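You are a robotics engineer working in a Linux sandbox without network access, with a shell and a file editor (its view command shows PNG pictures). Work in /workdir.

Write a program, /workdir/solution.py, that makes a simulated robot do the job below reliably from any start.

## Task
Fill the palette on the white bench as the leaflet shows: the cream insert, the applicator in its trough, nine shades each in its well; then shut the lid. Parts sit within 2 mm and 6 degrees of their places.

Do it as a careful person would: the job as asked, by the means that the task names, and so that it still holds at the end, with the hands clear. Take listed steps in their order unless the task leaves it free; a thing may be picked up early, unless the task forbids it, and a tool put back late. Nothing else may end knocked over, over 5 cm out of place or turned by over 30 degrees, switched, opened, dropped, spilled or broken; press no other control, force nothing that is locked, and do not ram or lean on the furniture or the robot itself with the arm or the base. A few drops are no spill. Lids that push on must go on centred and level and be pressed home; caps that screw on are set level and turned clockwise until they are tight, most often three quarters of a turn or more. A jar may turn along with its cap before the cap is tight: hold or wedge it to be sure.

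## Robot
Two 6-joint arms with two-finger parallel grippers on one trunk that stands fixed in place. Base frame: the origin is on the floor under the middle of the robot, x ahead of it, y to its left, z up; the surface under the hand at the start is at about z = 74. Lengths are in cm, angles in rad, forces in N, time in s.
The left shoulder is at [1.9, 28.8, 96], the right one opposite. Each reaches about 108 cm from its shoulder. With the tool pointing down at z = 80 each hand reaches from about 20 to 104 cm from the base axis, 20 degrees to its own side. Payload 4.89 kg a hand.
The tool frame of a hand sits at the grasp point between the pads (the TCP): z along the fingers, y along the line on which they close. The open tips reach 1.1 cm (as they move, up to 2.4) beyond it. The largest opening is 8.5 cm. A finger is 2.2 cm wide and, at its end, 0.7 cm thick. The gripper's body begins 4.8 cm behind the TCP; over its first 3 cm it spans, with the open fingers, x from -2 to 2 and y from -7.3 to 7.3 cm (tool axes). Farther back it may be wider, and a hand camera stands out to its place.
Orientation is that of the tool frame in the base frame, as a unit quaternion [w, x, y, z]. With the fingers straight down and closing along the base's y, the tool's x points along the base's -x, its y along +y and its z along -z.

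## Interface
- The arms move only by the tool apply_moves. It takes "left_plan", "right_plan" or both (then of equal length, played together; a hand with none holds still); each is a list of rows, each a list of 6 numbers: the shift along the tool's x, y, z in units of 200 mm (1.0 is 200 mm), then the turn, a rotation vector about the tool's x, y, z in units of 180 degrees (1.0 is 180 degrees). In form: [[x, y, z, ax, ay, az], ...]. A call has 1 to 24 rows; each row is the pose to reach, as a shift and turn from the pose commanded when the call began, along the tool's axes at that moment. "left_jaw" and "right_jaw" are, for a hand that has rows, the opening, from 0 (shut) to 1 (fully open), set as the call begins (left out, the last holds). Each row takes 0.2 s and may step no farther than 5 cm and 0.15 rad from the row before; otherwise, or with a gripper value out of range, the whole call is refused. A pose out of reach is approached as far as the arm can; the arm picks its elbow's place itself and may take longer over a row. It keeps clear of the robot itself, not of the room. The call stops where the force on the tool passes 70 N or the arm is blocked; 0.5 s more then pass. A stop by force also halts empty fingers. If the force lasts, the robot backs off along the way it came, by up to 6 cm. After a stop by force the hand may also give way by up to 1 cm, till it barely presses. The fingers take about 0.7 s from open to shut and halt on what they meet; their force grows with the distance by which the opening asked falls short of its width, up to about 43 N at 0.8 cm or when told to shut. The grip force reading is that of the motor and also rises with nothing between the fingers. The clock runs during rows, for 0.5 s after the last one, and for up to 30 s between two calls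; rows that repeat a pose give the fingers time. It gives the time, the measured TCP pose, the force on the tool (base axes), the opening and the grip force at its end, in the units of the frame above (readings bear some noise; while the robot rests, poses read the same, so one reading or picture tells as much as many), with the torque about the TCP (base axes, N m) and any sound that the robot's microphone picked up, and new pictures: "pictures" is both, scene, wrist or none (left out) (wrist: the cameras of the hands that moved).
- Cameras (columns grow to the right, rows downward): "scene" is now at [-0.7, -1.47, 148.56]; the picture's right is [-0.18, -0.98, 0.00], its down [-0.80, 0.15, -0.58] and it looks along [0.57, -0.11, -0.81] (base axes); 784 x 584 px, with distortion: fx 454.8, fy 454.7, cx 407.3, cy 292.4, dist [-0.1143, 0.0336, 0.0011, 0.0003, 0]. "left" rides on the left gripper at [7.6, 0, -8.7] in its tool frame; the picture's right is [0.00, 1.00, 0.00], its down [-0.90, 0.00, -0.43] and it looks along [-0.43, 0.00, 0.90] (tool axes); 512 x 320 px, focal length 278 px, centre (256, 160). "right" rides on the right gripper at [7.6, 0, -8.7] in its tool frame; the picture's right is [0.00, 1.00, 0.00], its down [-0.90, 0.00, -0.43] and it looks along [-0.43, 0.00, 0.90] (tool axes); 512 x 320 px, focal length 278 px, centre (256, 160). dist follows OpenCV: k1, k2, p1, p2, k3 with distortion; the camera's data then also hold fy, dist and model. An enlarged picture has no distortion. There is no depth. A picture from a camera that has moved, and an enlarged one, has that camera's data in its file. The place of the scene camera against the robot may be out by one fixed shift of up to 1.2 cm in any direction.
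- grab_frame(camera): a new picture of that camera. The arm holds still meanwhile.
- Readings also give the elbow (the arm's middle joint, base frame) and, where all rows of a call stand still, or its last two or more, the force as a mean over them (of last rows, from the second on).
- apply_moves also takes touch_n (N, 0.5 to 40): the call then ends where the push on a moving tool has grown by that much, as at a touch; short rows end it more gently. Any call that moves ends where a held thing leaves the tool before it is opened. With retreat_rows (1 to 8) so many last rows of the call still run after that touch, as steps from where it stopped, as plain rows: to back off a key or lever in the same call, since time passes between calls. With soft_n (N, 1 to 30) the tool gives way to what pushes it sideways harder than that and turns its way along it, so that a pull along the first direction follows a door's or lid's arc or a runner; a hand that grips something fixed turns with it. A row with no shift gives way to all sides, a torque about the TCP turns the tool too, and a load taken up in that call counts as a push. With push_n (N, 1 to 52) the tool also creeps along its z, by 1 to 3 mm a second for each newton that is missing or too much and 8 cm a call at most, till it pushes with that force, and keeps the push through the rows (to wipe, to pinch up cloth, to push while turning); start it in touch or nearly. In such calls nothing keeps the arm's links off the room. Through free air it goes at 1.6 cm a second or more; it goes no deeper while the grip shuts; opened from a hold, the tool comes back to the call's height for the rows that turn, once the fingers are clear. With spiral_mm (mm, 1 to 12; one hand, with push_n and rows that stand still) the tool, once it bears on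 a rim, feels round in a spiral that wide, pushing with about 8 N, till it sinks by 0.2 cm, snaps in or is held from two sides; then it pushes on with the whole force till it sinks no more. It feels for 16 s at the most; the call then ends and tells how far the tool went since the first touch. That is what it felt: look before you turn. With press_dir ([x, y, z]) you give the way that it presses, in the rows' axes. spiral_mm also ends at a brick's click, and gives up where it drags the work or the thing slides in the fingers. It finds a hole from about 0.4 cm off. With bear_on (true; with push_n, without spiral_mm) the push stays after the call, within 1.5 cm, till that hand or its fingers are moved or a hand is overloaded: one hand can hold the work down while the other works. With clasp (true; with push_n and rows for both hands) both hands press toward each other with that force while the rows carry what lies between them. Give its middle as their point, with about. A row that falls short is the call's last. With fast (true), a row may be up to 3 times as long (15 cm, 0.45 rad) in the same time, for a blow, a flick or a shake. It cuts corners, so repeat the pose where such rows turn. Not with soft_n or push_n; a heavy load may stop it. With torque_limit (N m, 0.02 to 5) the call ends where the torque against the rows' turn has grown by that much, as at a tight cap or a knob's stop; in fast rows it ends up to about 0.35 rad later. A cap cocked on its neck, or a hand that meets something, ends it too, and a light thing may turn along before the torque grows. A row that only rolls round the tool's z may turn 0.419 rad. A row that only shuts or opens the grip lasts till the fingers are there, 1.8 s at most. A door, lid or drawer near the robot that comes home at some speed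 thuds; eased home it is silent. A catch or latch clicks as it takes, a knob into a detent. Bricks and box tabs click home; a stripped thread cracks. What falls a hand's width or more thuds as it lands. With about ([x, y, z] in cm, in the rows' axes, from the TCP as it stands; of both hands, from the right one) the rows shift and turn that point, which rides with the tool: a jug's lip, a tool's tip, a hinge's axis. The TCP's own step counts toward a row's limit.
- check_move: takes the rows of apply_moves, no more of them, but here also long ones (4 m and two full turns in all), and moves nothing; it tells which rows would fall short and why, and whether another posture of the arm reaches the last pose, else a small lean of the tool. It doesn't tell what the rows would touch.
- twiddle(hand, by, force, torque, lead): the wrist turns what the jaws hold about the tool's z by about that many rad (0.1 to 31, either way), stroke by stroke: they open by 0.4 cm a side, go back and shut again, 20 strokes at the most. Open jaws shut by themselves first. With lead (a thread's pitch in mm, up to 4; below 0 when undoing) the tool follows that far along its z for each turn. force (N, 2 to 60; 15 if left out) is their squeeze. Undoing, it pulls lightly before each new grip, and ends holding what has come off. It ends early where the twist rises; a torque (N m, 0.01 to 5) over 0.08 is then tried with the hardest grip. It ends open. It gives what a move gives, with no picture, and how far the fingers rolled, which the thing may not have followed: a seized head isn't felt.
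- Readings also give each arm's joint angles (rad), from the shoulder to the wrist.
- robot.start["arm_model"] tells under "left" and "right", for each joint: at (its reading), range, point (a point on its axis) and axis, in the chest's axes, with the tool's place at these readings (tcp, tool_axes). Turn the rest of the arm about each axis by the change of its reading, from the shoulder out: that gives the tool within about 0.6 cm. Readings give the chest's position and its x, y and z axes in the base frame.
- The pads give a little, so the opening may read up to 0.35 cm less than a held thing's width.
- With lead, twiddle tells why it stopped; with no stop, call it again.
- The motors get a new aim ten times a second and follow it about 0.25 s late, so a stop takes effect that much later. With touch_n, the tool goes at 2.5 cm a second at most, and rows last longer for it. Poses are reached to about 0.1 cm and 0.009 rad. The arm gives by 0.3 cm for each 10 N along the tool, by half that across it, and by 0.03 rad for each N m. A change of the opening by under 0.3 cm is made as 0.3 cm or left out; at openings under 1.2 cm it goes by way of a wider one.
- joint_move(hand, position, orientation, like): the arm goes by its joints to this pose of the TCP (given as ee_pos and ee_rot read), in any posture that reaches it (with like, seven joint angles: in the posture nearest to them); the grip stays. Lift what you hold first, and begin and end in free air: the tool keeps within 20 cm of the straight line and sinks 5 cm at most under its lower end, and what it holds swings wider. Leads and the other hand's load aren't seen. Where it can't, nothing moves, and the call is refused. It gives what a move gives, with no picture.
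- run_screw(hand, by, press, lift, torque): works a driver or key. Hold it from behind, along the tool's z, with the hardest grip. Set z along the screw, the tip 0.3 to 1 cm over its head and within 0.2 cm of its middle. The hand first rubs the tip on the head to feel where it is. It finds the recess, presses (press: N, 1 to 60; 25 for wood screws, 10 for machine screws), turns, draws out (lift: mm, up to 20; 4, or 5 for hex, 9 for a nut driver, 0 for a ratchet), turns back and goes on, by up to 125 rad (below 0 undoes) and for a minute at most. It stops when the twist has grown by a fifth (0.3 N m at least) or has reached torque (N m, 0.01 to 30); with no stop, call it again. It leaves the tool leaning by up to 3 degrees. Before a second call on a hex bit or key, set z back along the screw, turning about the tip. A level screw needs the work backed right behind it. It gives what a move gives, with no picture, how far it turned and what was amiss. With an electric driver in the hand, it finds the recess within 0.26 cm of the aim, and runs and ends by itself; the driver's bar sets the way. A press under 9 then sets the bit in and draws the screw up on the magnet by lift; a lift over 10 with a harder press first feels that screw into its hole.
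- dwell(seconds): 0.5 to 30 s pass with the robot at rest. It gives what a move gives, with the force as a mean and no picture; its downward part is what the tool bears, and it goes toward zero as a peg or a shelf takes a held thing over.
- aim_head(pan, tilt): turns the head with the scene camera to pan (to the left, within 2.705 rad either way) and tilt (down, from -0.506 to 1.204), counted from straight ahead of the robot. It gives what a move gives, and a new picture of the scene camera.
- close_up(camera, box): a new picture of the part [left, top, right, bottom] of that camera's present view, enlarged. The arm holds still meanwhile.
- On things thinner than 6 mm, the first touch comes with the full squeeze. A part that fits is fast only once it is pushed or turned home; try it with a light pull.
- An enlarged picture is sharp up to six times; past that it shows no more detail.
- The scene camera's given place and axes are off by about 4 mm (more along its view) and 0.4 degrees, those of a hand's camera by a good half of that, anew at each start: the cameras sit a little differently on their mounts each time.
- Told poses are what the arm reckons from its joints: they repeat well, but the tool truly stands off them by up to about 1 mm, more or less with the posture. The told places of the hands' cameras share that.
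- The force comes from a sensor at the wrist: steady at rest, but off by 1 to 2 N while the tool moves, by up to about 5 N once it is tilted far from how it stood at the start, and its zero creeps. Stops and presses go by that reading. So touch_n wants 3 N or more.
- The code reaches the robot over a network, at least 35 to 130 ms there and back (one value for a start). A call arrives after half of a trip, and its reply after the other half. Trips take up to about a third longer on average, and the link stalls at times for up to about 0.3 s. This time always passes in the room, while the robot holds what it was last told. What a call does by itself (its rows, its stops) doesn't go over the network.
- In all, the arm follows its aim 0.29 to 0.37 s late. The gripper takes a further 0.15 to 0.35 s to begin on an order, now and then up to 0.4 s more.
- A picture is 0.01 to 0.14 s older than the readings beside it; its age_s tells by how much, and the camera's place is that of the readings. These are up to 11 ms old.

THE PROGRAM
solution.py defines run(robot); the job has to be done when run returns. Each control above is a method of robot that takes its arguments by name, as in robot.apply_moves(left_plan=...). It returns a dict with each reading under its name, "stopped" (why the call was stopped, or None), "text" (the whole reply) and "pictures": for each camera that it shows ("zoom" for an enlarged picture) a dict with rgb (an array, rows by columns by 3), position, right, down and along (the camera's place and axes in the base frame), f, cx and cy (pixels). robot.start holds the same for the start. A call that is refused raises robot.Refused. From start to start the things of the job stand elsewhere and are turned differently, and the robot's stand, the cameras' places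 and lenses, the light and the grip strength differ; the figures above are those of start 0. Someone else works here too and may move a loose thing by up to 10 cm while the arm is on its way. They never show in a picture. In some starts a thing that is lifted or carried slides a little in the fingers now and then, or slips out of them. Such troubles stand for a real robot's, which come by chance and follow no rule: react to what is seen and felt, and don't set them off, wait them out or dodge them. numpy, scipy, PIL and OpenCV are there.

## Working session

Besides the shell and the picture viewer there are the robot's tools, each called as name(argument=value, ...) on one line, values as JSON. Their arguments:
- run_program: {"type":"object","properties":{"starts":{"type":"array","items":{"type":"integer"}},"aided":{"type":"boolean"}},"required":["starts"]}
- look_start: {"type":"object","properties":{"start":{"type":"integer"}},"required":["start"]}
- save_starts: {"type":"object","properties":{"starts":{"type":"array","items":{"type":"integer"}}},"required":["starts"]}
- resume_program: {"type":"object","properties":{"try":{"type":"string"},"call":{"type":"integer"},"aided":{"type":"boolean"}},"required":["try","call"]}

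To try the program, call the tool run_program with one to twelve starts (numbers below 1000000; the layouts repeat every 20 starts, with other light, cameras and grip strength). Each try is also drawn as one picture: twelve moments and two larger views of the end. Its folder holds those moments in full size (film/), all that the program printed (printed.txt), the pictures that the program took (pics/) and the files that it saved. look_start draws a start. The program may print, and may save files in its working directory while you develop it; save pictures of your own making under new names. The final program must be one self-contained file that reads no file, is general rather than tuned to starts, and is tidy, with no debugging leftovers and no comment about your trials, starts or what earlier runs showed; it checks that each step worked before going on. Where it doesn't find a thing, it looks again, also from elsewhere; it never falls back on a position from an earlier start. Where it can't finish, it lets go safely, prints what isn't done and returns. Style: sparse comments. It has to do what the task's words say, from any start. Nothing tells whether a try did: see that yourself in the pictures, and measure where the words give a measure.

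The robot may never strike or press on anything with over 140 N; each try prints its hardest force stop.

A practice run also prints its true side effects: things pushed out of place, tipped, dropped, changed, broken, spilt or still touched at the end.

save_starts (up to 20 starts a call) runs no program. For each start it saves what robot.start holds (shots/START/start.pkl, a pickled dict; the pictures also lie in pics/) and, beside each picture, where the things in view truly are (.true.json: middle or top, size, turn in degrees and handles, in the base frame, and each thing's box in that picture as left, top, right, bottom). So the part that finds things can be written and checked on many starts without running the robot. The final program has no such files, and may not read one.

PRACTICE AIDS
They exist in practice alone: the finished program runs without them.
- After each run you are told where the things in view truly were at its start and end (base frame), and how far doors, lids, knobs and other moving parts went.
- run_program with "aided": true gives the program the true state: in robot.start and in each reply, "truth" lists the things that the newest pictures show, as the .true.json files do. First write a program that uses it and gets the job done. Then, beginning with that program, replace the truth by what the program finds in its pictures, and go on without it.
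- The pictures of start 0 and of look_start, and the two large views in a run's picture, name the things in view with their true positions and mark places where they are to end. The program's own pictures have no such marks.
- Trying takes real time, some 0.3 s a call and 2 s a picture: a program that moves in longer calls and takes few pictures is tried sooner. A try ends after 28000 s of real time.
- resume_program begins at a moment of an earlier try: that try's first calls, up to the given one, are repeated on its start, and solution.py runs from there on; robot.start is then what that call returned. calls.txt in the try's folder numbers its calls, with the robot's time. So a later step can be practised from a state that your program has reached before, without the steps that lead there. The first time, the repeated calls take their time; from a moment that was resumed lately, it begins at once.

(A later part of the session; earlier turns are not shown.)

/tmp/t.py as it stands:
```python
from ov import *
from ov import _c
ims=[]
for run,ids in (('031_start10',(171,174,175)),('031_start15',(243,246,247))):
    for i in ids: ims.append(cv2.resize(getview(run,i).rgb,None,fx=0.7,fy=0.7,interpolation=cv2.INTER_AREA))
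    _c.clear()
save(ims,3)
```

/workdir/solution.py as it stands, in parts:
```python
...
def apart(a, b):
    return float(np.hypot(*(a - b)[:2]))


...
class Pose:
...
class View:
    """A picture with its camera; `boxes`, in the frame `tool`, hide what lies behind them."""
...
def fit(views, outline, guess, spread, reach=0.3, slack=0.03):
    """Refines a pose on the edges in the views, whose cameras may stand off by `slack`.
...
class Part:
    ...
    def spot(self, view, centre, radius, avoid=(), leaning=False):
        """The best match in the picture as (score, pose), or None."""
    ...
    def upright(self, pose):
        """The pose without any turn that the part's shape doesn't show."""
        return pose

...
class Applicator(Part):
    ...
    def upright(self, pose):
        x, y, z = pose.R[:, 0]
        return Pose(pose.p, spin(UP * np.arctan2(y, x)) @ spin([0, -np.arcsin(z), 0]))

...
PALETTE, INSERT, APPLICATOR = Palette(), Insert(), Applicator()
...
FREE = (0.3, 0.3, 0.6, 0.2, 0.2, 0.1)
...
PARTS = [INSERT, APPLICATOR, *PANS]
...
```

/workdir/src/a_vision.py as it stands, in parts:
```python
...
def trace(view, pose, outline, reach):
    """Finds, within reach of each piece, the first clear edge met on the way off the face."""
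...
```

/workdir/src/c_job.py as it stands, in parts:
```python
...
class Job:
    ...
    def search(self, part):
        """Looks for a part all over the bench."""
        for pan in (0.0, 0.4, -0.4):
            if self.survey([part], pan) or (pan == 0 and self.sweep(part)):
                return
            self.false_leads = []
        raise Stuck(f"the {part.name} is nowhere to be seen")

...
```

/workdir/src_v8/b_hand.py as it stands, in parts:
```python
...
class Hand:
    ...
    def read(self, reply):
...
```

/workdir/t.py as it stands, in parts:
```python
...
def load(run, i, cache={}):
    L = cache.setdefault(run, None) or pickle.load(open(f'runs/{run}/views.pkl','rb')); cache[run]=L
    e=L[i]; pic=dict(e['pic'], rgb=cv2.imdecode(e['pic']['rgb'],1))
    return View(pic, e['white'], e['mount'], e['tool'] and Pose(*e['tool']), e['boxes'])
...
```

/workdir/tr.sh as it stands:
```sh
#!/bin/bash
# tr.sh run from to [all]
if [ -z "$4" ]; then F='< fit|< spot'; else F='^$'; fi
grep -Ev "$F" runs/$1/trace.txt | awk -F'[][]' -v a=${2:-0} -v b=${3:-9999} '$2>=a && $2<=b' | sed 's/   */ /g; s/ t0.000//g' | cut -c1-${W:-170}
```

run_program(starts=[200,201,203,207,209], aided=true)

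```text
start 200: the program ran to its end; ended at 861 s after 505 calls; force stops 0; side effects: none; picture: runs/058_start200/film.png
truly, at the start (base frame, cm): papaya palette middle [48.0, -8.3, 74.6], turned -127.0 degrees; nine well insert middle [59.9, -35.1, 75.4], turned -90.0 degrees; square ivory matte pan middle [42.1, 27.3, 75.5], turned -85.0 degrees; round peach metallic pan middle [50.5, -35.1, 75.5], turned -90.0 degrees; square lemon shimmer pan middle [44.5, -28.3, 75.5], turned -90.0 degrees; square pink metallic pan middle [49.2, 14.3, 75.5], turned -85.0 degrees; round coral red matte pan middle [42.7, 20.6, 75.5], turned -85.0 degrees; square marigold satin pan middle [44.4, -41.9, 75.5], turned -90.0 degrees; square lilac matte pan middle [48.1, 27.8, 75.5], turned -85.0 degrees; round berry glitter pan middle [50.5, -28.3, 75.5], turned -90.0 degrees; round cocoa satin pan middle [43.2, 13.8, 75.5], turned -85.0 degrees; sponge applicator middle [58.3, 21.8, 75.6], turned -175.0 degrees; square lagoon matte pan middle [50.4, -41.9, 75.5], turned -90.0 degrees; right eyeshadow tray middle [54.1, -35.1, 74.6], turned -90.0 degrees; square fern shimmer pan middle [48.6, 21.0, 75.5], turned -85.0 degrees; left eyeshadow tray middle [52.2, 21.3, 74.8], turned -85.0 degrees
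truly, at the end (base frame, cm): papaya palette middle [47.9, -8.3, 74.6], turned -127.0 degrees; nine well insert middle [48.7, -8.9, 74.9], turned 144.0 degrees; square ivory matte pan middle [53.5, -8.2, 74.9], turned 143.0 degrees; round peach metallic pan middle [51.4, -10.9, 74.9], turned -127.0 degrees; square lemon shimmer pan middle [49.4, -13.6, 74.9], turned -126.0 degrees; square pink metallic pan middle [50.7, -6.2, 74.9], turned -128.0 degrees; round coral red matte pan middle [48.7, -8.9, 74.9], turned -126.0 degrees; square marigold satin pan middle [46.7, -11.6, 74.9], turned -126.0 degrees; square lilac matte pan middle [48.0, -4.1, 74.9], turned -126.0 degrees; round berry glitter pan middle [45.9, -6.9, 74.9], turned -126.0 degrees; round cocoa satin pan middle [44.0, -9.6, 74.9], turned -126.0 degrees; sponge applicator middle [43.3, -5.0, 74.7], turned -37.0 degrees; square lagoon matte pan middle [50.4, -41.9, 75.5], turned -90.0 degrees; right eyeshadow tray middle [54.1, -35.1, 74.6], turned -90.0 degrees; round cobalt metallic pan middle [44.5, -35.1, 75.5], turned -90.0 degrees
truly, parts that move: papaya palette lid turns from 0 (shut) to 140 (open) degrees: 140 at the start, -0 to 140 on the way, -0 at the end

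start 201: the program ran to its end; ended at 1127 s after 638 calls; force stops 0; side effects: none; picture: runs/058_start201/film.png
truly, at the start (base frame, cm): papaya palette middle [42.5, -9.0, 74.6], turned -174.0 degrees; nine well insert middle [56.2, -34.3, 75.4], turned -86.0 degrees; square ivory matte pan middle [44.3, 30.7, 75.5], turned -95.0 degrees; round peach metallic pan middle [46.8, -35.0, 75.5], turned -86.0 degrees; square lemon shimmer pan middle [40.4, -28.6, 75.5], turned -86.0 degrees; square pink metallic pan middle [49.2, 16.7, 75.5], turned -95.0 degrees; round coral red matte pan middle [43.8, 24.0, 75.5], turned -95.0 degrees; square marigold satin pan middle [41.3, -42.1, 75.5], turned -86.0 degrees; square lilac matte pan middle [50.3, 30.3, 75.5], turned -95.0 degrees; round berry glitter pan middle [46.4, -28.2, 75.5], turned -86.0 degrees; round cocoa satin pan middle [43.2, 17.2, 75.5], turned -95.0 degrees; sponge applicator middle [59.4, 22.7, 75.6], turned 175.0 degrees; square lagoon matte pan middle [47.3, -41.7, 75.5], turned -86.0 degrees; papaya palette lid middle [43.8, -21.8, 79.7], turned to 140.0 degrees (shut 0.0, open 140.0); right eyeshadow tray middle [50.4, -34.7, 74.6], turned -86.0 degrees; round cobalt metallic pan middle [40.8, -35.4, 75.5], turned -86.0 degrees
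truly, at the end (base frame, cm): papaya palette middle [41.7, -5.1, 74.6], turned -171.0 degrees; nine well insert middle [41.9, -6.1, 74.9], turned -171.0 degrees; square ivory matte pan middle [45.7, -8.8, 74.9], turned -81.0 degrees; round peach metallic pan middle [42.4, -9.5, 74.9], turned -135.0 degrees; square lemon shimmer pan middle [39.1, -10.1, 74.9], turned -171.0 degrees; square pink metallic pan middle [45.2, -5.5, 74.9], turned -81.0 degrees; round coral red matte pan middle [41.9, -6.1, 74.9], turned -82.0 degrees; square marigold satin pan middle [38.5, -6.6, 74.9], turned -81.0 degrees; square lilac matte pan middle [44.7, -2.2, 74.9], turned -80.0 degrees; round berry glitter pan middle [41.3, -2.7, 74.9], turned -153.0 degrees; round cocoa satin pan middle [38.1, -3.3, 74.9], turned -81.0 degrees; sponge applicator middle [40.7, 0.5, 74.7], turned 99.0 degrees; square lagoon matte pan middle [47.3, -41.7, 75.5], turned -86.0 degrees; right eyeshadow tray middle [50.4, -34.7, 74.6], turned -86.0 degrees; round cobalt metallic pan middle [40.8, -35.4, 75.5], turned -86.0 degrees; square fern shimmer pan middle [49.7, 23.5, 75.5], turned -95.0 degrees
truly, parts that move: papaya palette lid turns from 0 (shut) to 140 (open) degrees: 140 at the start, -0 to 140 on the way, -0 at the end

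start 203: the program ran to its end; ended at 1270 s after 684 calls; force stops 1, the hardest at 70 N; side effects: none; picture: runs/058_start203/film.png
truly, at the start (base frame, cm): papaya palette middle [50.3, -0.6, 74.6], turned -12.0 degrees; nine well insert middle [59.7, -25.4, 75.4], turned -91.0 degrees; square ivory matte pan middle [46.7, 33.6, 75.5], turned -81.0 degrees; round peach metallic pan middle [50.3, -25.3, 75.5], turned -91.0 degrees; square lemon shimmer pan middle [44.4, -18.4, 75.5], turned -91.0 degrees; square pink metallic pan middle [54.7, 21.1, 75.5], turned -81.0 degrees; round coral red matte pan middle [47.8, 26.9, 75.5], turned -81.0 degrees; square marigold satin pan middle [44.3, -32.0, 75.5], turned -91.0 degrees; square lilac matte pan middle [52.7, 34.5, 75.5], turned -81.0 degrees; round berry glitter pan middle [50.4, -18.5, 75.5], turned -91.0 degrees; round cocoa satin pan middle [48.8, 20.2, 75.5], turned -81.0 degrees; sponge applicator middle [63.3, 29.3, 75.6], turned -171.0 degrees; square lagoon matte pan middle [50.3, -32.1, 75.5], turned -91.0 degrees; left eyeshadow tray middle [57.3, 28.3, 74.8], turned -81.0 degrees; square fern shimmer pan middle [53.7, 27.8, 75.5], turned -81.0 degrees; right eyeshadow tray middle [53.9, -25.3, 74.6], turned -91.0 degrees
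truly, at the end (base frame, cm): papaya palette middle [56.9, -0.9, 74.6], turned 3.0 degrees; nine well insert middle [56.9, 0.1, 74.9], turned -177.0 degrees; square ivory matte pan middle [53.4, 3.4, 74.9], turned 2.0 degrees; round peach metallic pan middle [56.8, 3.5, 74.9], turned -87.0 degrees; square lemon shimmer pan middle [60.1, 3.7, 74.9], turned -88.0 degrees; square pink metallic pan middle [53.5, 0.0, 74.9], turned 3.0 degrees; round coral red matte pan middle [56.9, 0.1, 74.9], turned -81.0 degrees; square marigold satin pan middle [60.2, 0.4, 74.9], turned -87.0 degrees; square lilac matte pan middle [53.7, -3.4, 74.9], turned -87.0 degrees; round berry glitter pan middle [57.1, -3.2, 74.9], turned -87.0 degrees; round cocoa satin pan middle [60.5, -3.2, 74.9], turned -51.0 degrees; sponge applicator middle [57.1, -6.7, 74.7], turned -87.0 degrees; square lagoon matte pan middle [50.3, -32.1, 75.5], turned -91.0 degrees; square fern shimmer pan middle [53.7, 27.8, 75.5], turned -81.0 degrees; left eyeshadow tray middle [57.3, 28.3, 74.8], turned -81.0 degrees; right eyeshadow tray middle [53.9, -25.3, 74.6], turned -91.0 degrees
truly, parts that move: papaya palette lid turns from 0 (shut) to 140 (open) degrees: 140 at the start, -0 to 140 on the way, -0 at the end

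start 207: the program ran to its end; ended at 869 s after 490 calls; force stops 0; side effects: none; picture: runs/058_start207/film.png
truly, at the start (base frame, cm): papaya palette middle [58.0, -12.7, 74.6], turned 60.0 degrees; nine well insert middle [62.5, -41.8, 75.4], turned -102.0 degrees; square ivory matte pan middle [48.1, 26.9, 75.5], turned -104.0 degrees; round peach metallic pan middle [53.3, -39.8, 75.5], turned -102.0 degrees; square lemon shimmer pan middle [48.9, -31.9, 75.5], turned -102.0 degrees; square pink metallic pan middle [50.6, 12.2, 75.5], turned -104.0 degrees; round coral red matte pan middle [46.4, 20.3, 75.5], turned -104.0 degrees; square marigold satin pan middle [46.0, -45.2, 75.5], turned -102.0 degrees; square lilac matte pan middle [53.9, 25.4, 75.5], turned -104.0 degrees; round berry glitter pan middle [54.7, -33.2, 75.5], turned -102.0 degrees; round cocoa satin pan middle [44.8, 13.7, 75.5], turned -104.0 degrees; sponge applicator middle [61.7, 16.5, 75.6], turned 166.0 degrees; square lagoon matte pan middle [51.8, -46.4, 75.5], turned -102.0 degrees; right eyeshadow tray middle [56.8, -40.6, 74.6], turned -102.0 degrees; round cobalt metallic pan middle [47.4, -38.5, 75.5], turned -102.0 degrees; papaya palette lid middle [46.8, -6.2, 79.7], turned to 140.0 degrees (shut 0.0, open 140.0)
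truly, at the end (base frame, cm): papaya palette middle [58.0, -12.7, 74.6], turned 61.0 degrees; nine well insert middle [57.1, -12.2, 74.9], turned 151.0 degrees; square ivory matte pan middle [52.5, -13.6, 74.9], turned 151.0 degrees; round peach metallic pan middle [54.1, -10.5, 74.9], turned -132.0 degrees; square lemon shimmer pan middle [55.8, -7.7, 74.9], turned -119.0 degrees; square pink metallic pan middle [55.5, -15.2, 74.9], turned -119.0 degrees; round coral red matte pan middle [57.1, -12.1, 74.9], turned -133.0 degrees; square marigold satin pan middle [58.7, -9.3, 74.9], turned -119.0 degrees; square lilac matte pan middle [58.5, -16.8, 74.9], turned -119.0 degrees; round berry glitter pan middle [60.0, -13.9, 74.9], turned -134.0 degrees; round cocoa satin pan middle [61.7, -10.8, 74.9], turned -133.0 degrees; sponge applicator middle [63.0, -15.6, 74.7], turned 151.0 degrees; square lagoon matte pan middle [51.8, -46.4, 75.5], turned -102.0 degrees; round cobalt metallic pan middle [47.4, -38.5, 75.5], turned -102.0 degrees; right eyeshadow tray middle [56.8, -40.6, 74.6], turned -102.0 degrees
truly, parts that move: papaya palette lid turns from 0 (shut) to 140 (open) degrees: 140 at the start, -0 to 140 on the way, -0 at the end

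start 209: the program ran to its end; ended at 1047 s after 573 calls; force stops 0; side effects: none; picture: runs/058_start209/film.png
truly, at the start (base frame, cm): papaya palette middle [52.7, -10.1, 74.6], turned -13.0 degrees; nine well insert middle [62.1, -35.3, 75.4], turned -92.0 degrees; square ivory matte pan middle [45.5, 22.1, 75.5], turned -88.0 degrees; round peach metallic pan middle [52.7, -35.0, 75.5], turned -92.0 degrees; square lemon shimmer pan middle [46.9, -28.1, 75.5], turned -92.0 degrees; square pink metallic pan middle [52.0, 8.8, 75.5], turned -88.0 degrees; round coral red matte pan middle [45.7, 15.3, 75.5], turned -88.0 degrees; square marigold satin pan middle [46.5, -41.7, 75.5], turned -92.0 degrees; square lilac matte pan middle [51.5, 22.4, 75.5], turned -88.0 degrees; round berry glitter pan middle [52.9, -28.2, 75.5], turned -92.0 degrees; round cocoa satin pan middle [46.0, 8.5, 75.5], turned -88.0 degrees; sponge applicator middle [61.4, 15.9, 75.6], turned -178.0 degrees; square lagoon matte pan middle [52.5, -41.8, 75.5], turned -92.0 degrees; round cobalt metallic pan middle [46.7, -34.9, 75.5], turned -92.0 degrees; papaya palette lid middle [55.5, 2.5, 79.7], turned to 140.0 degrees (shut 0.0, open 140.0); right eyeshadow tray middle [56.3, -35.1, 74.6], turned -92.0 degrees
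truly, at the end (base frame, cm): papaya palette middle [52.0, -13.2, 74.6], turned -12.0 degrees; nine well insert middle [52.2, -12.1, 74.9], turned 168.0 degrees; square ivory matte pan middle [49.5, -8.1, 74.9], turned -102.0 degrees; round peach metallic pan middle [52.9, -8.7, 74.9], turned -102.0 degrees; square lemon shimmer pan middle [56.3, -9.6, 74.9], turned -102.0 degrees; square pink metallic pan middle [48.8, -11.3, 74.9], turned -12.0 degrees; round coral red matte pan middle [52.2, -12.1, 74.9], turned -102.0 degrees; square marigold satin pan middle [55.6, -12.8, 74.9], turned -102.0 degrees; square lilac matte pan middle [48.1, -14.7, 74.9], turned -102.0 degrees; round berry glitter pan middle [51.5, -15.4, 74.9], turned -102.0 degrees; round cocoa satin pan middle [54.7, -16.1, 74.9], turned -102.0 degrees; sponge applicator middle [50.7, -18.8, 74.7], turned -102.0 degrees; square lagoon matte pan middle [52.5, -42.2, 75.5], turned -92.0 degrees; round cobalt metallic pan middle [46.7, -35.3, 75.5], turned -92.0 degrees; right eyeshadow tray middle [56.3, -35.5, 74.6], turned -92.0 degrees
truly, parts that move: papaya palette lid turns from 0 (shut) to 140 (open) degrees: 140 at the start, -0 to 140 on the way, -0 at the end
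```

```bash
cd /workdir; cp final_v8.py solution.py; python3 sm.py 058 | sed -E 's/(G!){4,}/G!+/g'; grep -n '!!' runs/058_start203/trace.txt | cut -c1-260
```

```text
058_start200 l inse:g+ appl:g+ ivor:g+ peac:g+ lemo:g+ pink:g+ cora:g+ mari:g+ lila:g+ berr:g+ coco:g+ OVER:+++++-++-+-+++ LID:{heard: click@491}+
      END inse 0.05 appl 0.12 ivor 0.01 peac 0.09 lemo 0.10 pink 0.07 cora 0.05 mari 0.06 lila 0.08 berr 0.11 coco 0.04 pal [47.9, -8.3] -127.0
058_start201 ll inse:g+ appl:g+ ivor:g+ peac:g+ lemo:DDg+ OVER:++++-+ pink:g+ cora:g+ mari:g+ lila:g+ berr:SWDg+ OVER:++++-+-++-+-++ coco:g+ OVER:++++-+-++-+-+++ LID:{heard: click@624}+
      END inse 0.05 appl 0.13 ivor 0.17 peac 0.01 lemo 0.10 pink 0.11 cora 0.05 mari 0.07 lila 0.05 berr 0.09 coco 0.13 pal [41.7, -5.1] -171.0
058_start203 ll inse:g[LOST@63]g+ OVER:+ appl:g+ ivor:g+ peac:g+ lemo:g+ pink:{stopped in row 14 (left hand): the for@278}AlSDg+ OVER:++++-++ cora:g+ mari:g-P+ OVER:++++-+-+++ lila:g+ berr:g+ coco:g+ OVER:++++-+-+++-+++ LID:{heard: click@670}+
      END inse 0.07 appl 0.12 ivor 0.13 peac 0.14 lemo 0.04 pink 0.06 cora 0.07 mari 0.08 lila 0.08 berr 0.09 coco 0.15 pal [56.9, -0.9] 3.0
058_start207 l inse:g+ appl:g+ ivor:g+ peac:g+ lemo:g+ pink:g+ cora:g+ mari:g+ lila:g+ berr:g+ coco:g+ OVER:++++-+-++-+-+++ LID:{heard: click@476}+
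      END inse 0.02 appl 0.12 ivor 0.09 peac 0.04 lemo 0.14 pink 0.08 cora 0.09 mari 0.09 lila 0.09 berr 0.08 coco 0.07 pal [58.0, -12.7] 61.0
058_start209  inse:g+ appl:g+ ivor:g+ peac:g+ lemo:g+ pink:DDDDDDg+ OVER:+++++-+ cora:g+ mari:g+ lila:g+ berr:g+ coco:g+ OVER:+++++-++++++ LID:{heard: click@559}+
      END inse 0.08 appl 0.11 ivor 0.11 peac 0.15 lemo 0.07 pink 0.19 cora 0.08 mari 0.10 lila 0.13 berr 0.10 coco 0.17 pal [52.0, -13.2] -12.0
91:[63]   !! stopped in row 7 (right hand): the held thing left the tool; the commanded pose is now the measured one
389:[278]   !! stopped in row 14 (left hand): the force on the tool passed its limit at 70 N (the readings are from after the
982:[670]  !!  heard: click
```

```bash
cd /workdir; W=200 ./tr.sh 058_start203 262 345 | grep -v "< measure \|route\|find_place" | head -50; sed -n 268,282p runs/058_start203/calls.txt; ls runs/058_start203/film
```

```text
[264] settle 3 [-0.008 -0.014 -0.025 0. 0.002 -0.003]
[265] < in_hand right V81 lemon <0.02 -0.01 -1.88 y0.1 t0.025> (0.00 0.06 0.25 0.00 0.02 0.02) -> <0.02 -0.01 -1.93 y0.1 t0.026>
[265] AIM right lemon [-0.051 -0.041] tips 0.07
[265] TRUE held lemon [-0.097 -0.066 -1.865] tilt 1 est <0.02 -0.01 -1.93 y0.1 t0.026>
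[266] jaw 2.68 -> 2.69 0.10 lift -0.20 <60.18 5.08 77.63 y2.5 t0.002>
[266] < put_in right lemon <0.02 -0.01 -1.89 y0.0 t0.017> -> None
[268] jaw 3.40 -> 3.40 0.00 lift -0.80 <60.16 5.06 78.16 y2.5 t0.002>
[276] < check right lemon (V82 V83 V84) -> <60.16 5.06 75.08 y2.1 t0.012>
[276] < is_seated right lemon <60.16 5.06 75.08 y2.1 t0.012> -> True
[276] < fill -> None
[276] > fill pink False
[277] > locate left pink -0.13 False
[278] !! stopped in row 14 (left hand): the force on the tool passed its limit at 70 N (the readings are from after the
[285] < locate -> ()
[285] > look_around left pink [81.7 16.9 75.4]
[294] > lies_there pink <80.10 14.00 75.00 y82.5>
[300] < lies_there -> False
[300] < look_around -> False
[300] > search pink
[300] > survey (pink) 0.00
[305] < survey -> True
[305] < search -> None
[305] > locate left pink -1.44 False
[307] < locate -> (V100)
[307] > make_room left <function Job.pick.<locals>.<lambda> at 0x7f19fff94220> 0
[309] < measure_palette left -> V101
[312] < feel_to left <57.22 -5.36 76.67 y-87.2 t0.002> 0.10 -> True
[312] < touch_front left 0.00 -> 75.17
[318] < measure_palette left -> V102
[318] < make_room -> None
[318] > locate left pink -1.41 False
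[320] < locate -> (V103)
[323] < on_perch left pink V104 <54.68 21.06 75.70 y8.8 t0.010> -> <54.71 21.02 75.63 y8.7>
[325] < feel_to left <54.74 21.02 77.48 y-81.3> -> False
[326] jaw 2.20 -> 2.60 17.30 lift 0.90 <54.78 21.04 77.53 y-81.0 t0.003>
[327] < in_hand left V105 pink <0.02 -0.04 -1.90 y0.0 t0.003> (0.07 0.06 0.01 0.00 0.01 0.02) -> <-0.01 -0.04 -1.90 y-0.0 t0.016>
[327] TRUE held pink [-0.067 -0.07 -1.855] tilt 1 est <-0.01 -0.04 -1.90 y-0.0 t0.016>
[327] < grip left pink <54.71 21.02 75.63 y8.7> <54.74 21.02 77.48 y-81.3> True -> <-0.01 -0.04 -1.90 y-0.0 t0.016>
[332] < in_hand left V106 pink <-0.01 -0.04 -1.90 y-0.0 t0.016> (0.00 0.06 0.25 0.00 0.02 0.02) -> <-0.01 -0.04 -1.94 y0.2 t0.057>
[332] AIM left pink [-0.209 -0.018] tips 1.35
[332] TRUE held pink [-0.135 0.033 -1.845] tilt 1 est <-0.01 -0.04 -1.94 y0.2 t0.057>
[336] < feel_to left <53.53 0.14 77.62 y2.4 t0.001> 0.15 -> False
[343] settle 7 [-0.016 0.002 0.064 -0. -0.002 -0. ]
[344] < in_hand left V108 pink <-0.01 -0.04 -1.94 y0.2 t0.057> (0.00 0.06 0.25 0.00 0.02 0.02) -> <-0.01 -0.04 -1.99 y0.4 t0.062>
[344] AIM left pink [-0.107 -0.044] tips -0.01
[344] TRUE held pink [-0.117 -0.015 -1.885] tilt 1 est <-0.01 -0.04 -1.99 y0.4 t0.062>
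268 498.7 s apply_moves
269 500.5 s apply_moves
270 501.8 s apply_moves
271 505.8 s apply_moves
272 505.9 s close_up
273 509.9 s apply_moves
274 510.1 s close_up
275 514.1 s apply_moves
276 514.3 s close_up
277 518.7 s apply_moves
278 522.1 s apply_moves
279 522.2 s close_up
280 526.0 s apply_moves
281 526.2 s close_up
282 530.2 s apply_moves
00_0s.png
01_39s.png
02_96s.png
03_142s.png
04_209s.png
05_333s.png
06_462s.png
07_703s.png
08_824s.png
09_964s.png
10_1190s.png
11_1270s.png
```

```bash
cd /workdir; W=170 ./tr.sh 058_start209 0 9999 | awk '/> fill pink/{f=1} /> go_over/{if(f)exit} f' | grep -E "make_room|measure_palette|touch_front|locate|grip" | grep -v "< make_room" | head -44
```

```text
[216] > make_room left <function Job.pick.<locals>.<lambda> at 0x7fccc5e74220> 0
[218] < measure_palette left -> V64
[221] < touch_front left 0.00 -> 75.21
[227] < measure_palette left -> V65
[227] > make_room left <function Job.pick.<locals>.<lambda> at 0x7fccc5e74220> 1
[229] < measure_palette left -> V66
[232] < touch_front left 0.00 -> 75.22
[238] < measure_palette left -> V67
[238] > make_room left <function Job.pick.<locals>.<lambda> at 0x7fccc5e74220> 2
[240] < measure_palette left -> V68
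[243] < touch_front left 0.00 -> 75.19
[249] < measure_palette left -> V69
[249] > make_room left <function Job.pick.<locals>.<lambda> at 0x7fccc5e74220> 3
[251] < measure_palette left -> V70
[254] < touch_front left 0.00 -> 75.21
[260] < measure_palette left -> V71
[260] > make_room left <function Job.pick.<locals>.<lambda> at 0x7fccc5e74220> 4
[262] < measure_palette left -> V72
[265] < touch_front left 0.00 -> 75.20
[271] < measure_palette left -> V73
[271] > make_room left <function Job.pick.<locals>.<lambda> at 0x7fccc5e74220> 5
[273] < measure_palette left -> V74
[276] < touch_front left 0.00 -> 75.21
[282] < measure_palette left -> V75
[282] > locate left pink -1.57 True
[288] < locate -> (V76 V77 V78)
[296] < grip left pink <52.12 8.74 75.64 y2.0> <52.09 8.74 77.49 y-88.0> True -> <0.09 0.03 -1.86 y-0.1 t0.017>
```

```bash
cd /workdir; W=170 ./tr.sh 058_start203 0 24 all | grep -E "pink|lies_there|!!" | head -30; grep -n "\[278\]" runs/058_start203/trace.txt | cut -c1-420; cat vw.py; cat t.py
```

```text
[2] > survey (palette insert applicator ivory peach lemon pink coral marigold lilac berry cocoa)
[8] > lies_there applicator <64.00 30.38 75.40 y96.0>
[12] < lies_there -> True
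[12] < spot pink V3 [57. 36. 75.4] 27 () -> (0.43 <81.50 15.50 75.40 y82.5>)
[12] < spot pink V4 [57. 0. 75.4] 27 () -> (0.43 <81.70 16.90 75.40 y82.5>)
[12] < spot pink V5 [ 57. -36. 75.4] 27 () -> None
[12] > lies_there pink <81.70 16.90 75.40 y82.5>
[14] < spot pink V8 [81.7 16.9 75. ] 2.50 -> None
[16] < spot pink V9 [81.7 16.9 75. ] 2.50 -> (0.44 <79.30 14.60 75.00 y82.5>)
[18] < spot pink V10 [81.7 16.9 75. ] 2.50 -> (0.53 <79.30 15.30 75.00 y82.5>)
[18] < lies_there -> True
389:[278]   !! stopped in row 14 (left hand): the force on the tool passed its limit at 70 N (the readings are from after the
import sys, pickle, cv2, numpy as np
from PIL import Image, ImageDraw
def show(run, ids, out='/tmp/v.png', cols=3, scale=1.0):
    L = pickle.load(open(f'{run}/views.pkl','rb'))
    ims=[]
    for i in ids:
        im=Image.fromarray(cv2.imdecode(L[i]['pic']['rgb'],1))
        k=512*scale/im.width
        im=im.resize((int(im.width*k),int(im.height*k)),Image.LANCZOS)
        ImageDraw.Draw(im).text((3,3),f'V{i}',fill=(0,255,0)); ims.append(im)
    w=max(i.width for i in ims); h=max(i.height for i in ims)
    W=Image.new('RGB',(w*cols,h*((len(ims)+cols-1)//cols)))
    for k,i in enumerate(ims): W.paste(i,((k%cols)*w,(k//cols)*h))
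    W.save(out)
if __name__=='__main__':
    import glob
    run=glob.glob('runs/'+sys.argv[1]+'*')[0] if '_' not in sys.argv[1] else 'runs/'+sys.argv[1]
    show(run,[int(a) for a in sys.argv[4:]],cols=int(sys.argv[2]),scale=float(sys.argv[3]))
import pickle, cv2, numpy as np, time
from solution import *
np.set_printoptions(precision=3, suppress=True)
def load(run, i, cache={}):
    L = cache.setdefault(run, None) or pickle.load(open(f'runs/{run}/views.pkl','rb')); cache[run]=L
    e=L[i]; pic=dict(e['pic'], rgb=cv2.imdecode(e['pic']['rgb'],1))
    return View(pic, e['white'], e['mount'], e['tool'] and Pose(*e['tool']), e['boxes'])
for run, ids, name, c in (('032_start0',(78,79,80,81,82,83,84),'pink',[50.8,4.7,74.35]),('031_start10',(171,172,173),'coral',[52.3,15.7,74.35])):
    part=UpturnedPan(name); c=np.array(c); views=[load(run,i) for i in ids]; g=[]
    for v in views:
        m=part.spot(v, c+[0,0,0.8], 4.5)
        ring=np.array([p[0] for p,_,_ in circle(1,0,24)])
        print(m and (round(m[0],2), m[1].p, np.degrees(m[1].yaw)))
        if m: g.append(Pose(v.at_height(m[1].p,74.5),m[1].R))
    pose,share=best_of([fit(views[:3],part.outline,p,FREE) for p in g[:3]]); print('fit',pose.p,np.degrees(pose.yaw),pose.tilt,share)
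    for v in views[:3]:
        print([int(np.median(v.colours(pose(ring*r)).mean(1))) for r in np.arange(0.7,1.45,0.05)], np.median(v.colours(pose(ring*.78)),0), np.median(v.colours(pose(ring*1.1)),0))
```

```bash
cd /workdir; W=170 ./tr.sh 058_start209 214 284 all | grep -E "< fit|feel_to" | sed -E 's/\(0.30.*0.50//' | head -30; python3 - <<'EOF'
import glob,re,collections
# where survey finds ended up, over all traced runs
far=collections.Counter(); n=0
for f in sorted(glob.glob('/workdir/runs/0[345]*/trace.txt')):
    L=open(f).read().splitlines(); n+=1
    for l in L:
        if m:=re.search(r'> lies_there\s+(\w+) <(\S+) (\S+)',l): last=(m[1],float(m[2]),float(m[3]))
        if '< lies_there' in l and last[1]>74: far[(last[0],l.split('->')[1].strip())]+=1
        if 'limit at' in l: print(f.split('/')[-2],l[:110])
print(n,far)
EOF
```

```text
[215] < fit (V61) <52.96 -8.94 74.99 y-12.6> (0.15 0.15 0.01 0.00 0.00 0.01) -> (<52.93 -8.96 74.99 y-12.9> 1.00)
[215] < fit (V62) <52.96 -8.94 74.99 y-12.6> (0.15 0.15 0.01 0.00 0.00 0.01) -> (<52.98 -8.96 74.99 y-13.0> 1.00)
[215] < fit (V63) <52.96 -8.94 74.99 y-12.6> (0.15 0.15 0.01 0.00 0.00 0.01) -> (<52.96 -8.95 75.00 y-13.0 t0.001> 1.00)
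[215] < fit (V61 V62 V63) <57.03 -6.41 75.04 y-13.0> (0.20 0.20 0.30 0.10 0.10 0.05) 0.20 0.01 -> (<57.06 -6.49 75.08 y-12.9 t0.011> 1.00)
[218] < fit (V64) <52.72 -9.98 75.19 y-12.0>  -> (<52.68 -10.11 75.16 y-13.0 t0.001> 1.00)
[221] < feel_to left <51.40 -15.71 76.68 y77.0 t0.001> 0.10 -> True
[227] < fit (V65) <52.11 -12.67 75.19 y-16.0>  -> (<52.26 -12.79 75.18 y-14.1> 1.00)
[229] < fit (V66) <52.26 -12.79 75.19 y-16.0>  -> (<52.25 -12.80 75.17 y-14.2 t0.001> 1.00)
[232] < feel_to left <50.82 -18.38 76.68 y75.8 t0.003> 0.10 -> True
[238] < fit (V67) <52.28 -12.89 75.19 y-16.0>  -> (<52.24 -12.80 75.18 y-14.1> 1.00)
[240] < fit (V68) <52.24 -12.80 75.19 y-16.0>  -> (<52.26 -12.81 75.18 y-14.1> 1.00)
[243] < feel_to left <50.89 -18.38 76.68 y75.9 t0.001> 0.10 -> True
[249] < fit (V69) <51.99 -12.81 75.19 y-16.0>  -> (<52.14 -12.86 75.19 y-13.8> 1.00)
[251] < fit (V70) <52.14 -12.86 75.19 y-12.0>  -> (<52.16 -12.86 75.18 y-13.8 t0.001> 1.00)
[254] < feel_to left <50.80 -18.48 76.68 y76.1 t0.001> 0.10 -> True
[260] < fit (V71) <51.85 -12.98 75.19 y-12.0>  -> (<52.00 -13.09 75.17 y-12.7 t0.001> 1.00)
[262] < fit (V72) <52.00 -13.09 75.19 y-12.0>  -> (<52.03 -13.11 75.19 y-12.6> 1.00)
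[265] < feel_to left <50.76 -18.71 76.68 y77.4 t0.001> 0.10 -> True
[271] < fit (V73) <52.09 -13.18 75.19 y-12.0>  -> (<52.02 -13.12 75.16 y-12.6 t0.001> 1.00)
[273] < fit (V74) <52.02 -13.12 75.19 y-12.0>  -> (<52.02 -13.12 75.18 y-12.7 t0.001> 1.00)
[276] < feel_to left <50.77 -18.72 76.68 y77.3 t0.001> 0.10 -> True
[282] < fit (V75) <51.95 -13.00 75.19 y-12.0>  -> (<51.95 -13.13 75.17 y-12.5 t0.001> 1.00)
033_start104 [462]  !! stopped in row 1 (right hand): the force on the tool passed its limit at 70 N (the readings are from
045_start116 [67] !! stopped in row 3 (right hand): the force on the tool passed its limit at 70 N (the readings are from a
046_start116 [42] !! stopped in row 3 (right hand): the force on the tool passed its limit at 70 N (the readings are from a
046_start116 [100] !! stopped in row 1 (right hand): the force on the tool passed its limit at 70 N (the readings are from 
047_start116 [127]   !! stopped in row 1 (right hand): the force on the tool passed its limit at 70 N (the readings are fro
058_start203 [278]   !! stopped in row 14 (left hand): the force on the tool passed its limit at 70 N (the readings are fro
131 Counter({('pink', 'False'): 18, ('ivory', 'False'): 15, ('ivory', 'True'): 14, ('coral', 'False'): 10, ('lilac', 'False'): 10, ('lilac', 'True'): 10, ('berry', 'False'): 7, ('pink', 'True'): 4, ('cocoa', 'True'): 1})
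```

```bash
cd /workdir; python3 vw.py 058_start203 3 0.8 3 4 8 9 10 85; python3 - <<'EOF'
import glob,re
for f in sorted(glob.glob('/workdir/runs/0[345]*/trace.txt')):
    for l in open(f):
        if m:=re.search(r'> lies_there\s+(\w+) <(\S+) (\S+)',l): last=(m[1],float(m[2]),float(m[3]))
        if '< lies_there' in l and last[1]>74 and 'True' in l: print(f.split('/')[-2][:3],f.split('/')[-2][9:],l.split(']')[0][1:],last,end='; ')
EOF
```

```text
031 15 870 ('cocoa', 89.9, -18.6); 031 3 18 ('pink', 80.9, 16.0); 032 3 18 ('pink', 80.9, 16.0); 032 3 345 ('pink', 81.6, 15.4); 033 101 401 ('lilac', 74.8, -30.1); 033 101 426 ('lilac', 75.06, -29.11); 033 101 458 ('lilac', 75.8, -30.7); 033 101 526 ('lilac', 76.6, -30.8); 033 101 553 ('lilac', 77.36, -29.41); 033 101 621 ('lilac', 77.8, -31.0); 033 101 643 ('lilac', 76.36, -28.11); 033 101 686 ('lilac', 78.59, -29.69); 033 101 754 ('lilac', 79.1, -31.2); 033 101 779 ('lilac', 78.79, -29.74); 052 104 295 ('ivory', 87.0, -5.4); 052 104 336 ('ivory', 86.42, -9.61); 052 104 359 ('ivory', 92.67, -11.0); 052 104 390 ('ivory', 94.53, -3.45); 052 104 433 ('ivory', 93.52, -20.38); 052 104 445 ('ivory', 94.22, -11.38); 052 104 458 ('ivory', 96.72, -3.78); 052 107 228 ('ivory', 89.2, -8.0); 052 107 267 ('ivory', 89.04, -5.66); 052 107 282 ('ivory', 88.44, -10.46); 052 107 332 ('ivory', 90.04, -14.34); 052 107 363 ('ivory', 93.4, -13.22); 052 107 384 ('ivory', 94.51, -21.64); 052 107 396 ('ivory', 103.61, -14.44); 058 203 18 ('pink', 81.7, 16.9); 
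```

View /tmp/v.png

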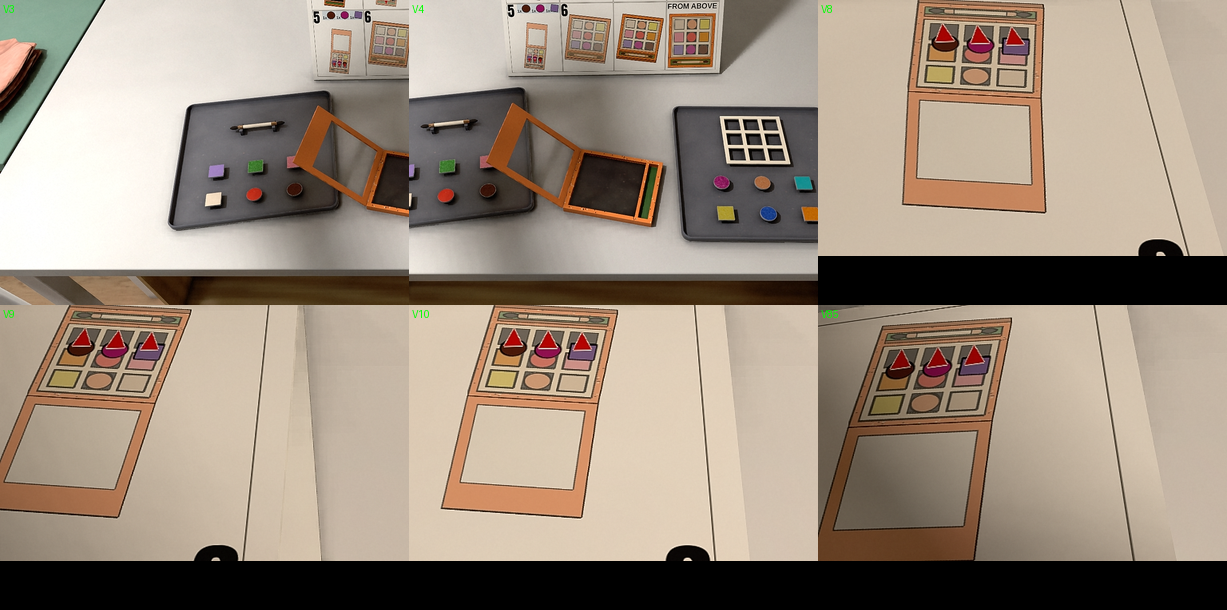

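```bash
cd /workdir; cat > t2.py <<'EOF'
import pickle, cv2, numpy as np, glob, re, os, sys
from solution import *
PART={p.name:p for p in [PALETTE,*PARTS]}
rows=[]
for f in sorted(glob.glob('runs/0[345]*/trace.txt')):
    d=os.path.dirname(f)
    if not os.path.exists(d+'/views.pkl') or int(d[5:8])<33: continue
    cases=[];cur=None
    for l in open(f):
        if m:=re.search(r'> lies_there\s+(\w+) <(\S+) (\S+)',l): cur=[m[1],float(m[2]),float(m[3]),[],l.split(']')[0][1:]]
        elif cur and (m:=re.search(r'< spot \w+ V(\d+)',l)): cur[3].append(int(m[1]))
        elif cur and '< lies_there' in l: cases.append(cur+['True' in l]); cur=None
    if not cases: continue
    L=pickle.load(open(d+'/views.pkl','rb'))
    for name,x,y,ids,call,res in cases:
        if name=='applicator' and int(d[5:8])<55: continue
        part=PART[name]; c=np.array([x,y,75.0]); out=[]
        for i in ids:
            e=L[i]; v=View(dict(e['pic'],rgb=cv2.imdecode(e['pic']['rgb'],1)),e['white'],e['mount'],e['tool'] and Pose(*e['tool']),e['boxes'])
            m=part.spot(v,c,2.5)
            if m:
                pose,share=fit([v],part.outline,m[1],(0.3,0.3,1.0,0.01,0.01,0.1))
                out.append(dict(score=m[0],p=m[1].p,share=share,fp=pose.p,eye=v.camera.p,i=i))
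        rows.append((d[5:],call,name,x,y,res,out))
    del L
pickle.dump(rows,open('/tmp/lies.pkl','wb'))
print(len(rows))
EOF
timeout 560 python3 t2.py; python3 - <<'EOF'
import pickle, numpy as np, itertools
rows=pickle.load(open('/tmp/lies.pkl','rb'))
for d,call,name,x,y,res,out in rows:
    if len(out)<2: continue
    pr=['%.1f/%.0f'%(np.hypot(*(a['p']-b['p'])[:2]),np.hypot(*(a['eye']-b['eye'])[:2])) for a,b in itertools.combinations(out,2)]
    print(d[:3],d[9:],name[:4],'%.0f,%.0f'%(x,y),'TF'[not res],' '.join('%.2f|%.2f'%(o['score'],o['share']) for o in out),*pr)
print(sum(len(r[-1])<2 for r in rows),'with fewer than two matches')
EOF
```

```text
110
033 101 inse 56,-34 T 0.95|1.00 0.96|1.00 0.2/16
033 101 lila 75,-30 T 0.49|0.81 0.51|0.81 0.53|0.69 1.7/16 0.9/8 0.8/8
033 101 lila 75,-29 T 0.52|0.56 0.51|0.56 0.55|0.88 1.7/16 0.9/8 0.8/8
033 101 lila 76,-31 T 0.50|0.81 0.51|0.81 0.55|0.62 1.7/16 0.8/8 0.9/8
033 101 lila 77,-31 T 0.49|0.69 0.51|0.81 0.54|0.62 1.6/16 0.8/8 0.8/8
033 101 lila 77,-29 T 0.51|0.62 0.49|0.62 0.54|0.88 1.7/16 0.9/8 0.8/8
033 101 lila 78,-31 T 0.50|0.50 0.50|0.81 0.54|0.81 1.6/16 0.8/8 0.8/8
033 101 lila 76,-28 T 0.55|0.69 0.50|0.75 0.57|0.62 1.6/16 0.9/8 0.7/8
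033 101 lila 79,-30 T 0.54|0.50 0.49|0.88 0.55|0.94 1.7/16 0.8/8 0.9/8
033 101 lila 79,-31 T 0.51|0.75 0.49|0.88 0.54|0.75 1.7/16 0.8/8 0.9/8
033 101 lila 79,-30 T 0.55|0.56 0.49|0.69 0.55|0.81 1.7/16 0.9/8 0.8/8
033 103 pink 54,21 T 0.68|1.00 0.68|1.00 0.2/16
035 114 berr 41,-34 T 0.98|1.00 0.69|1.00 0.3/16
036 113 pink 49,26 T 0.67|1.00 0.67|1.00 0.5/16
038 113 pink 49,26 T 0.67|1.00 0.67|1.00 0.4/16
044 106 cora 74,-26 F 0.43|0.81 0.45|0.81 1.3/8
047 101 inse 56,-34 T 0.95|1.00 0.96|1.00 0.3/16
047 103 pink 79,15 F 0.59|0.69 0.50|0.81 1.4/16
047 103 pink 54,20 T 0.68|1.00 0.68|1.00 0.2/16
050 113 pink 49,26 T 0.66|1.00 0.67|1.00 0.5/16
052 100 ivor 79,-11 F 0.56|0.62 0.41|0.69 0.52|0.88 3.2/16 1.3/8 3.0/8
052 100 ivor 80,-7 F 0.45|0.62 0.42|0.75 0.49|0.67 1.7/16 1.9/8 3.5/8
052 100 ivor 54,-8 T 0.42|0.75 0.42|0.56 0.0/8
052 100 ivor 80,-7 F 0.45|0.62 0.41|0.50 0.44|0.56 1.8/16 1.6/8 1.9/8
052 100 ivor 79,-12 F 0.57|0.69 0.40|0.69 0.52|0.69 3.1/16 1.3/8 2.9/8
052 100 ivor 79,-11 F 0.56|0.69 0.41|0.81 0.53|0.62 4.6/16 1.3/8 3.6/8
052 100 ivor 80,-7 F 0.45|0.62 0.42|0.62 0.44|0.69 4.1/16 2.2/8 2.1/8
052 104 ivor 84,-4 F 0.52|0.81 0.45|0.44 0.43|0.50 3.7/9 1.7/7 2.0/2
052 104 ivor 87,-5 T 0.48|0.81 0.47|0.62 0.2/1
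052 104 ivor 86,-10 T 0.46|0.81 0.48|0.69 0.49|0.50 2.7/11 2.1/8 0.6/3
052 104 ivor 93,-11 T 0.54|0.81 0.54|0.81 0.1/0
052 104 ivor 95,-3 T 0.54|0.62 0.55|0.50 0.0/0
052 104 ivor 94,-20 T 0.58|0.88 0.57|0.88 0.1/0
052 104 ivor 94,-11 T 0.48|0.69 0.49|0.62 0.1/0
052 104 ivor 97,-4 T 0.51|0.75 0.50|0.69 0.0/0
052 107 ivor 89,-8 T 0.46|0.69 0.47|0.62 0.1/0
052 107 ivor 89,-6 T 0.47|0.75 0.47|0.62 0.1/0
052 107 ivor 88,-10 T 0.50|0.81 0.46|0.62 0.46|0.75 2.1/7 2.1/7 0.0/0
052 107 ivor 90,-14 T 0.46|0.62 0.47|0.75 0.2/1
052 107 ivor 93,-13 T 0.54|0.75 0.54|0.50 0.0/0
052 107 ivor 95,-22 T 0.43|0.94 0.45|0.81 0.0/0
052 107 ivor 104,-14 T 0.54|0.62 0.50|0.50 0.8/0
055 100 appl 58,22 T 0.59|1.00 0.89|1.00 0.4/16
055 101 inse 56,-34 T 0.96|1.00 0.96|1.00 0.2/16
055 106 appl 56,23 T 0.59|1.00 0.90|1.00 0.4/16
055 108 appl 70,30 T 0.62|1.00 0.64|1.00 0.4/16
055 111 appl 68,18 T 0.57|1.00 0.90|1.00 0.2/16
056 120 appl 60,22 T 0.86|1.00 0.88|1.00 0.4/16
056 121 inse 56,-33 T 0.96|1.00 0.95|1.00 0.2/16
056 121 berr 47,-28 T 0.99|1.00 0.69|1.00 0.3/16
056 122 appl 72,24 T 0.60|0.96 0.87|1.00 0.1/16
056 123 appl 62,29 T 0.60|0.96 0.57|1.00 0.4/16
056 123 pink 79,15 F 0.62|0.81 0.50|0.62 1.5/16
056 123 pink 79,15 F 0.60|0.81 0.50|0.62 1.4/16
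056 123 pink 53,21 T 0.68|1.00 0.68|1.00 0.3/16
056 125 appl 66,14 T 0.58|1.00 0.85|1.00 0.5/16
056 132 appl 51,22 T 0.54|1.00 0.81|1.00 0.4/16
056 133 appl 58,35 T 0.84|1.00 0.58|1.00 0.2/16
056 137 appl 71,27 T 0.56|1.00 0.61|0.96 0.4/16
056 139 appl 56,26 T 0.60|1.00 0.89|1.00 0.1/16
058 200 appl 58,22 T 0.59|1.00 0.89|1.00 0.1/16
058 201 inse 57,-34 T 0.95|1.00 0.95|1.00 0.2/16
058 201 appl 60,23 T 0.58|1.00 0.88|1.00 0.5/16
058 203 appl 64,30 T 0.84|0.96 0.59|0.96 0.2/16
058 203 pink 82,17 T 0.44|0.62 0.53|0.75 0.7/8
058 207 appl 62,18 T 0.89|1.00 0.91|1.00 0.3/16
44 with fewer than two matches
```

```bash
cd /workdir; cat > t3.py <<'EOF'
import pickle, cv2, numpy as np, itertools
from solution import *
PART={p.name:p for p in [PALETTE,*PARTS]}
rows=pickle.load(open('/tmp/lies.pkl','rb')); cur=None; real=[]; false=[]
for d,call,name,x,y,res,out in rows:
    if len(out)<2: continue
    if cur!=d: L=pickle.load(open(f'runs/{d}/views.pkl','rb')); cur=d
    part=PART[name]; c=np.array([x,y,75.0]); V={}
    for o in out:
        e=L[o['i']]; v=View(dict(e['pic'],rgb=cv2.imdecode(e['pic']['rgb'],1)),e['white'],e['mount'],e['tool'] and Pose(*e['tool']),e['boxes'])
        V[o['i']]=(v,part.spot(v,c,2.5)[1])
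    for (va,a),(vb,b) in itertools.combinations(V.values(),2):
        base=apart(va.camera.p,vb.camera.p)
        if base<6: continue
        pose,share=fit([va,vb],part.outline,b,FREE,0.4)
        pose=part.upright(pose)
        (real if min(o['share'] for o in out)>0.95 else false).append((round(share,2),round(pose.p[2],1),round(pose.tilt,2),round(apart(a.p,b.p),1),round(base),d[:3],name[:4]))
f=lambda r:' '.join(map(str,r))
print('real',len(real),*map(f,sorted(real)[:8]),sep='\n'); print('z',min(r[1] for r in real),max(r[1] for r in real))
print('false',len(false),*map(f,sorted(false)[::-1][:12]),sep='\n')
EOF
timeout 560 python3 t3.py
```

```text
real
29
0.84 75.6 0.41 0.5 16 050 pink
0.88 75.1 0.31 0.5 16 056 appl
0.9 75.0 0.3 0.4 16 056 appl
0.98 75.6 0.01 0.2 16 055 appl
0.98 75.9 0.0 0.4 16 056 appl
1.0 75.1 0.0 0.1 16 056 appl
1.0 75.3 0.01 0.1 16 058 appl
1.0 75.4 0.01 0.1 16 056 appl
z 75.0 76.0
false
60
0.94 75.5 0.25 0.9 8 033 lila
0.88 75.4 0.45 0.8 8 033 lila
0.88 74.9 0.56 1.6 16 033 lila
0.84 75.2 0.46 0.8 8 033 lila
0.84 75.0 0.39 0.0 8 052 ivor
0.84 74.3 0.34 2.7 11 052 ivor
0.82 76.3 0.67 1.9 8 052 ivor
0.81 75.3 0.31 0.9 8 033 lila
0.81 75.3 0.15 1.5 16 056 pink
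0.81 74.2 0.54 1.7 16 033 lila
0.78 75.5 0.49 3.2 16 052 ivor
0.78 75.0 0.52 0.9 8 033 lila
```

```bash
cd /workdir; W=150 ./tr.sh 058_start203 18 125 all | grep -E "spot palette|touch_front|feel_to|!!|calibrate|measure_palette|> fill|put_in|< grip|find_place" | cut -c1-130 | head -30
```

```text
[18] > fill insert False
[21] < spot palette V11 [50.429 0. 75.2 ] 12 -> (0.93 <50.14 -0.57 75.20 y-12.0>)
[21] < measure_palette right -> V11
[24] < feel_to right <48.97 -6.25 76.69 y77.9 t0.001> 0.10 -> True
[24] < touch_front right 0.00 -> 75.18
[34] < spot palette V12 [50.123 -0.613 75.184] 2 -> None
[34] < spot palette V13 [50.123 -0.613 75.184] 2 -> None
[34] < spot palette V14 [50.123 -0.613 75.184] 2 -> None
[34] < spot palette V15 [50.123 -0.613 75.184] 2 -> None
[36] < spot palette V16 [50.123 -0.613 75.2 ] 12 -> (0.70 <56.69 0.82 75.20 y4.0>)
[38] < spot palette V17 [56.694 0.816 75.2 ] 12 -> (0.82 <56.69 0.24 75.20 y0.0>)
[38] < measure_palette right -> V17
[41] < feel_to right <57.08 -5.34 76.69 y-87.5 t0.003> 0.10 -> True
[41] < touch_front right 0.00 -> 75.17
[51] < spot palette V18 [56.796 0.411 75.174] 2 -> (0.64 <56.51 0.13 75.17 y0.0>)
[51] < spot palette V19 [56.796 0.411 75.174] 2 -> (0.84 <56.80 0.13 75.17 y4.0>)
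[51] < spot palette V20 [56.796 0.411 75.174] 2 -> (0.84 <56.51 0.41 75.17 y4.0>)
[51] < spot palette V21 [56.796 0.411 75.174] 2 -> (0.80 <56.80 0.70 75.17 y4.0>)
[51] < calibrate ((V18 <56.51 0.13 75.17 y0.0>) (V19 <56.80 0.13 75.17 y4.0>) (V20 <56.51 0.41 75.17 y4.0>) (V21 <56.80 0.70 75.17
[59] < feel_to right <59.81 -25.34 77.15 y89.4> -> False
[61] < grip right insert <59.81 -25.34 75.58 y-0.6 t0.001> <59.81 -25.34 77.15 y89.4> True -> <-0.03 -0.07 -1.55 y0.1 t0.002>
[63] !! stopped in row 7 (right hand): the held thing left the tool; the commanded pose is now the measured one
[63] < put_in right insert <-0.03 -0.07 -1.55 y0.1 t0.002> -> None
[78] < feel_to right <58.89 -16.28 77.15 y60.9> -> False
[80] < grip right insert <58.96 -16.32 75.58 y60.9 t0.001> <58.89 -16.28 77.15 y60.9> True -> <-0.03 -0.07 -1.60 y-0.2 t0.011>
[85] < find_place right V31 insert -> <56.89 1.50 75.00 y2.7>
[89] < feel_to right <56.90 1.55 77.45 y2.8 t0.004> 0.15 -> False
[95] < feel_to right <56.91 1.57 76.89 y2.8 t0.001> 0.10 -> False
[96] < put_in right insert <-0.03 -0.07 -1.60 y-0.2 t0.011> -> None
[106] < find_place right V33 insert -> <56.90 1.52 74.99 y2.7>
```

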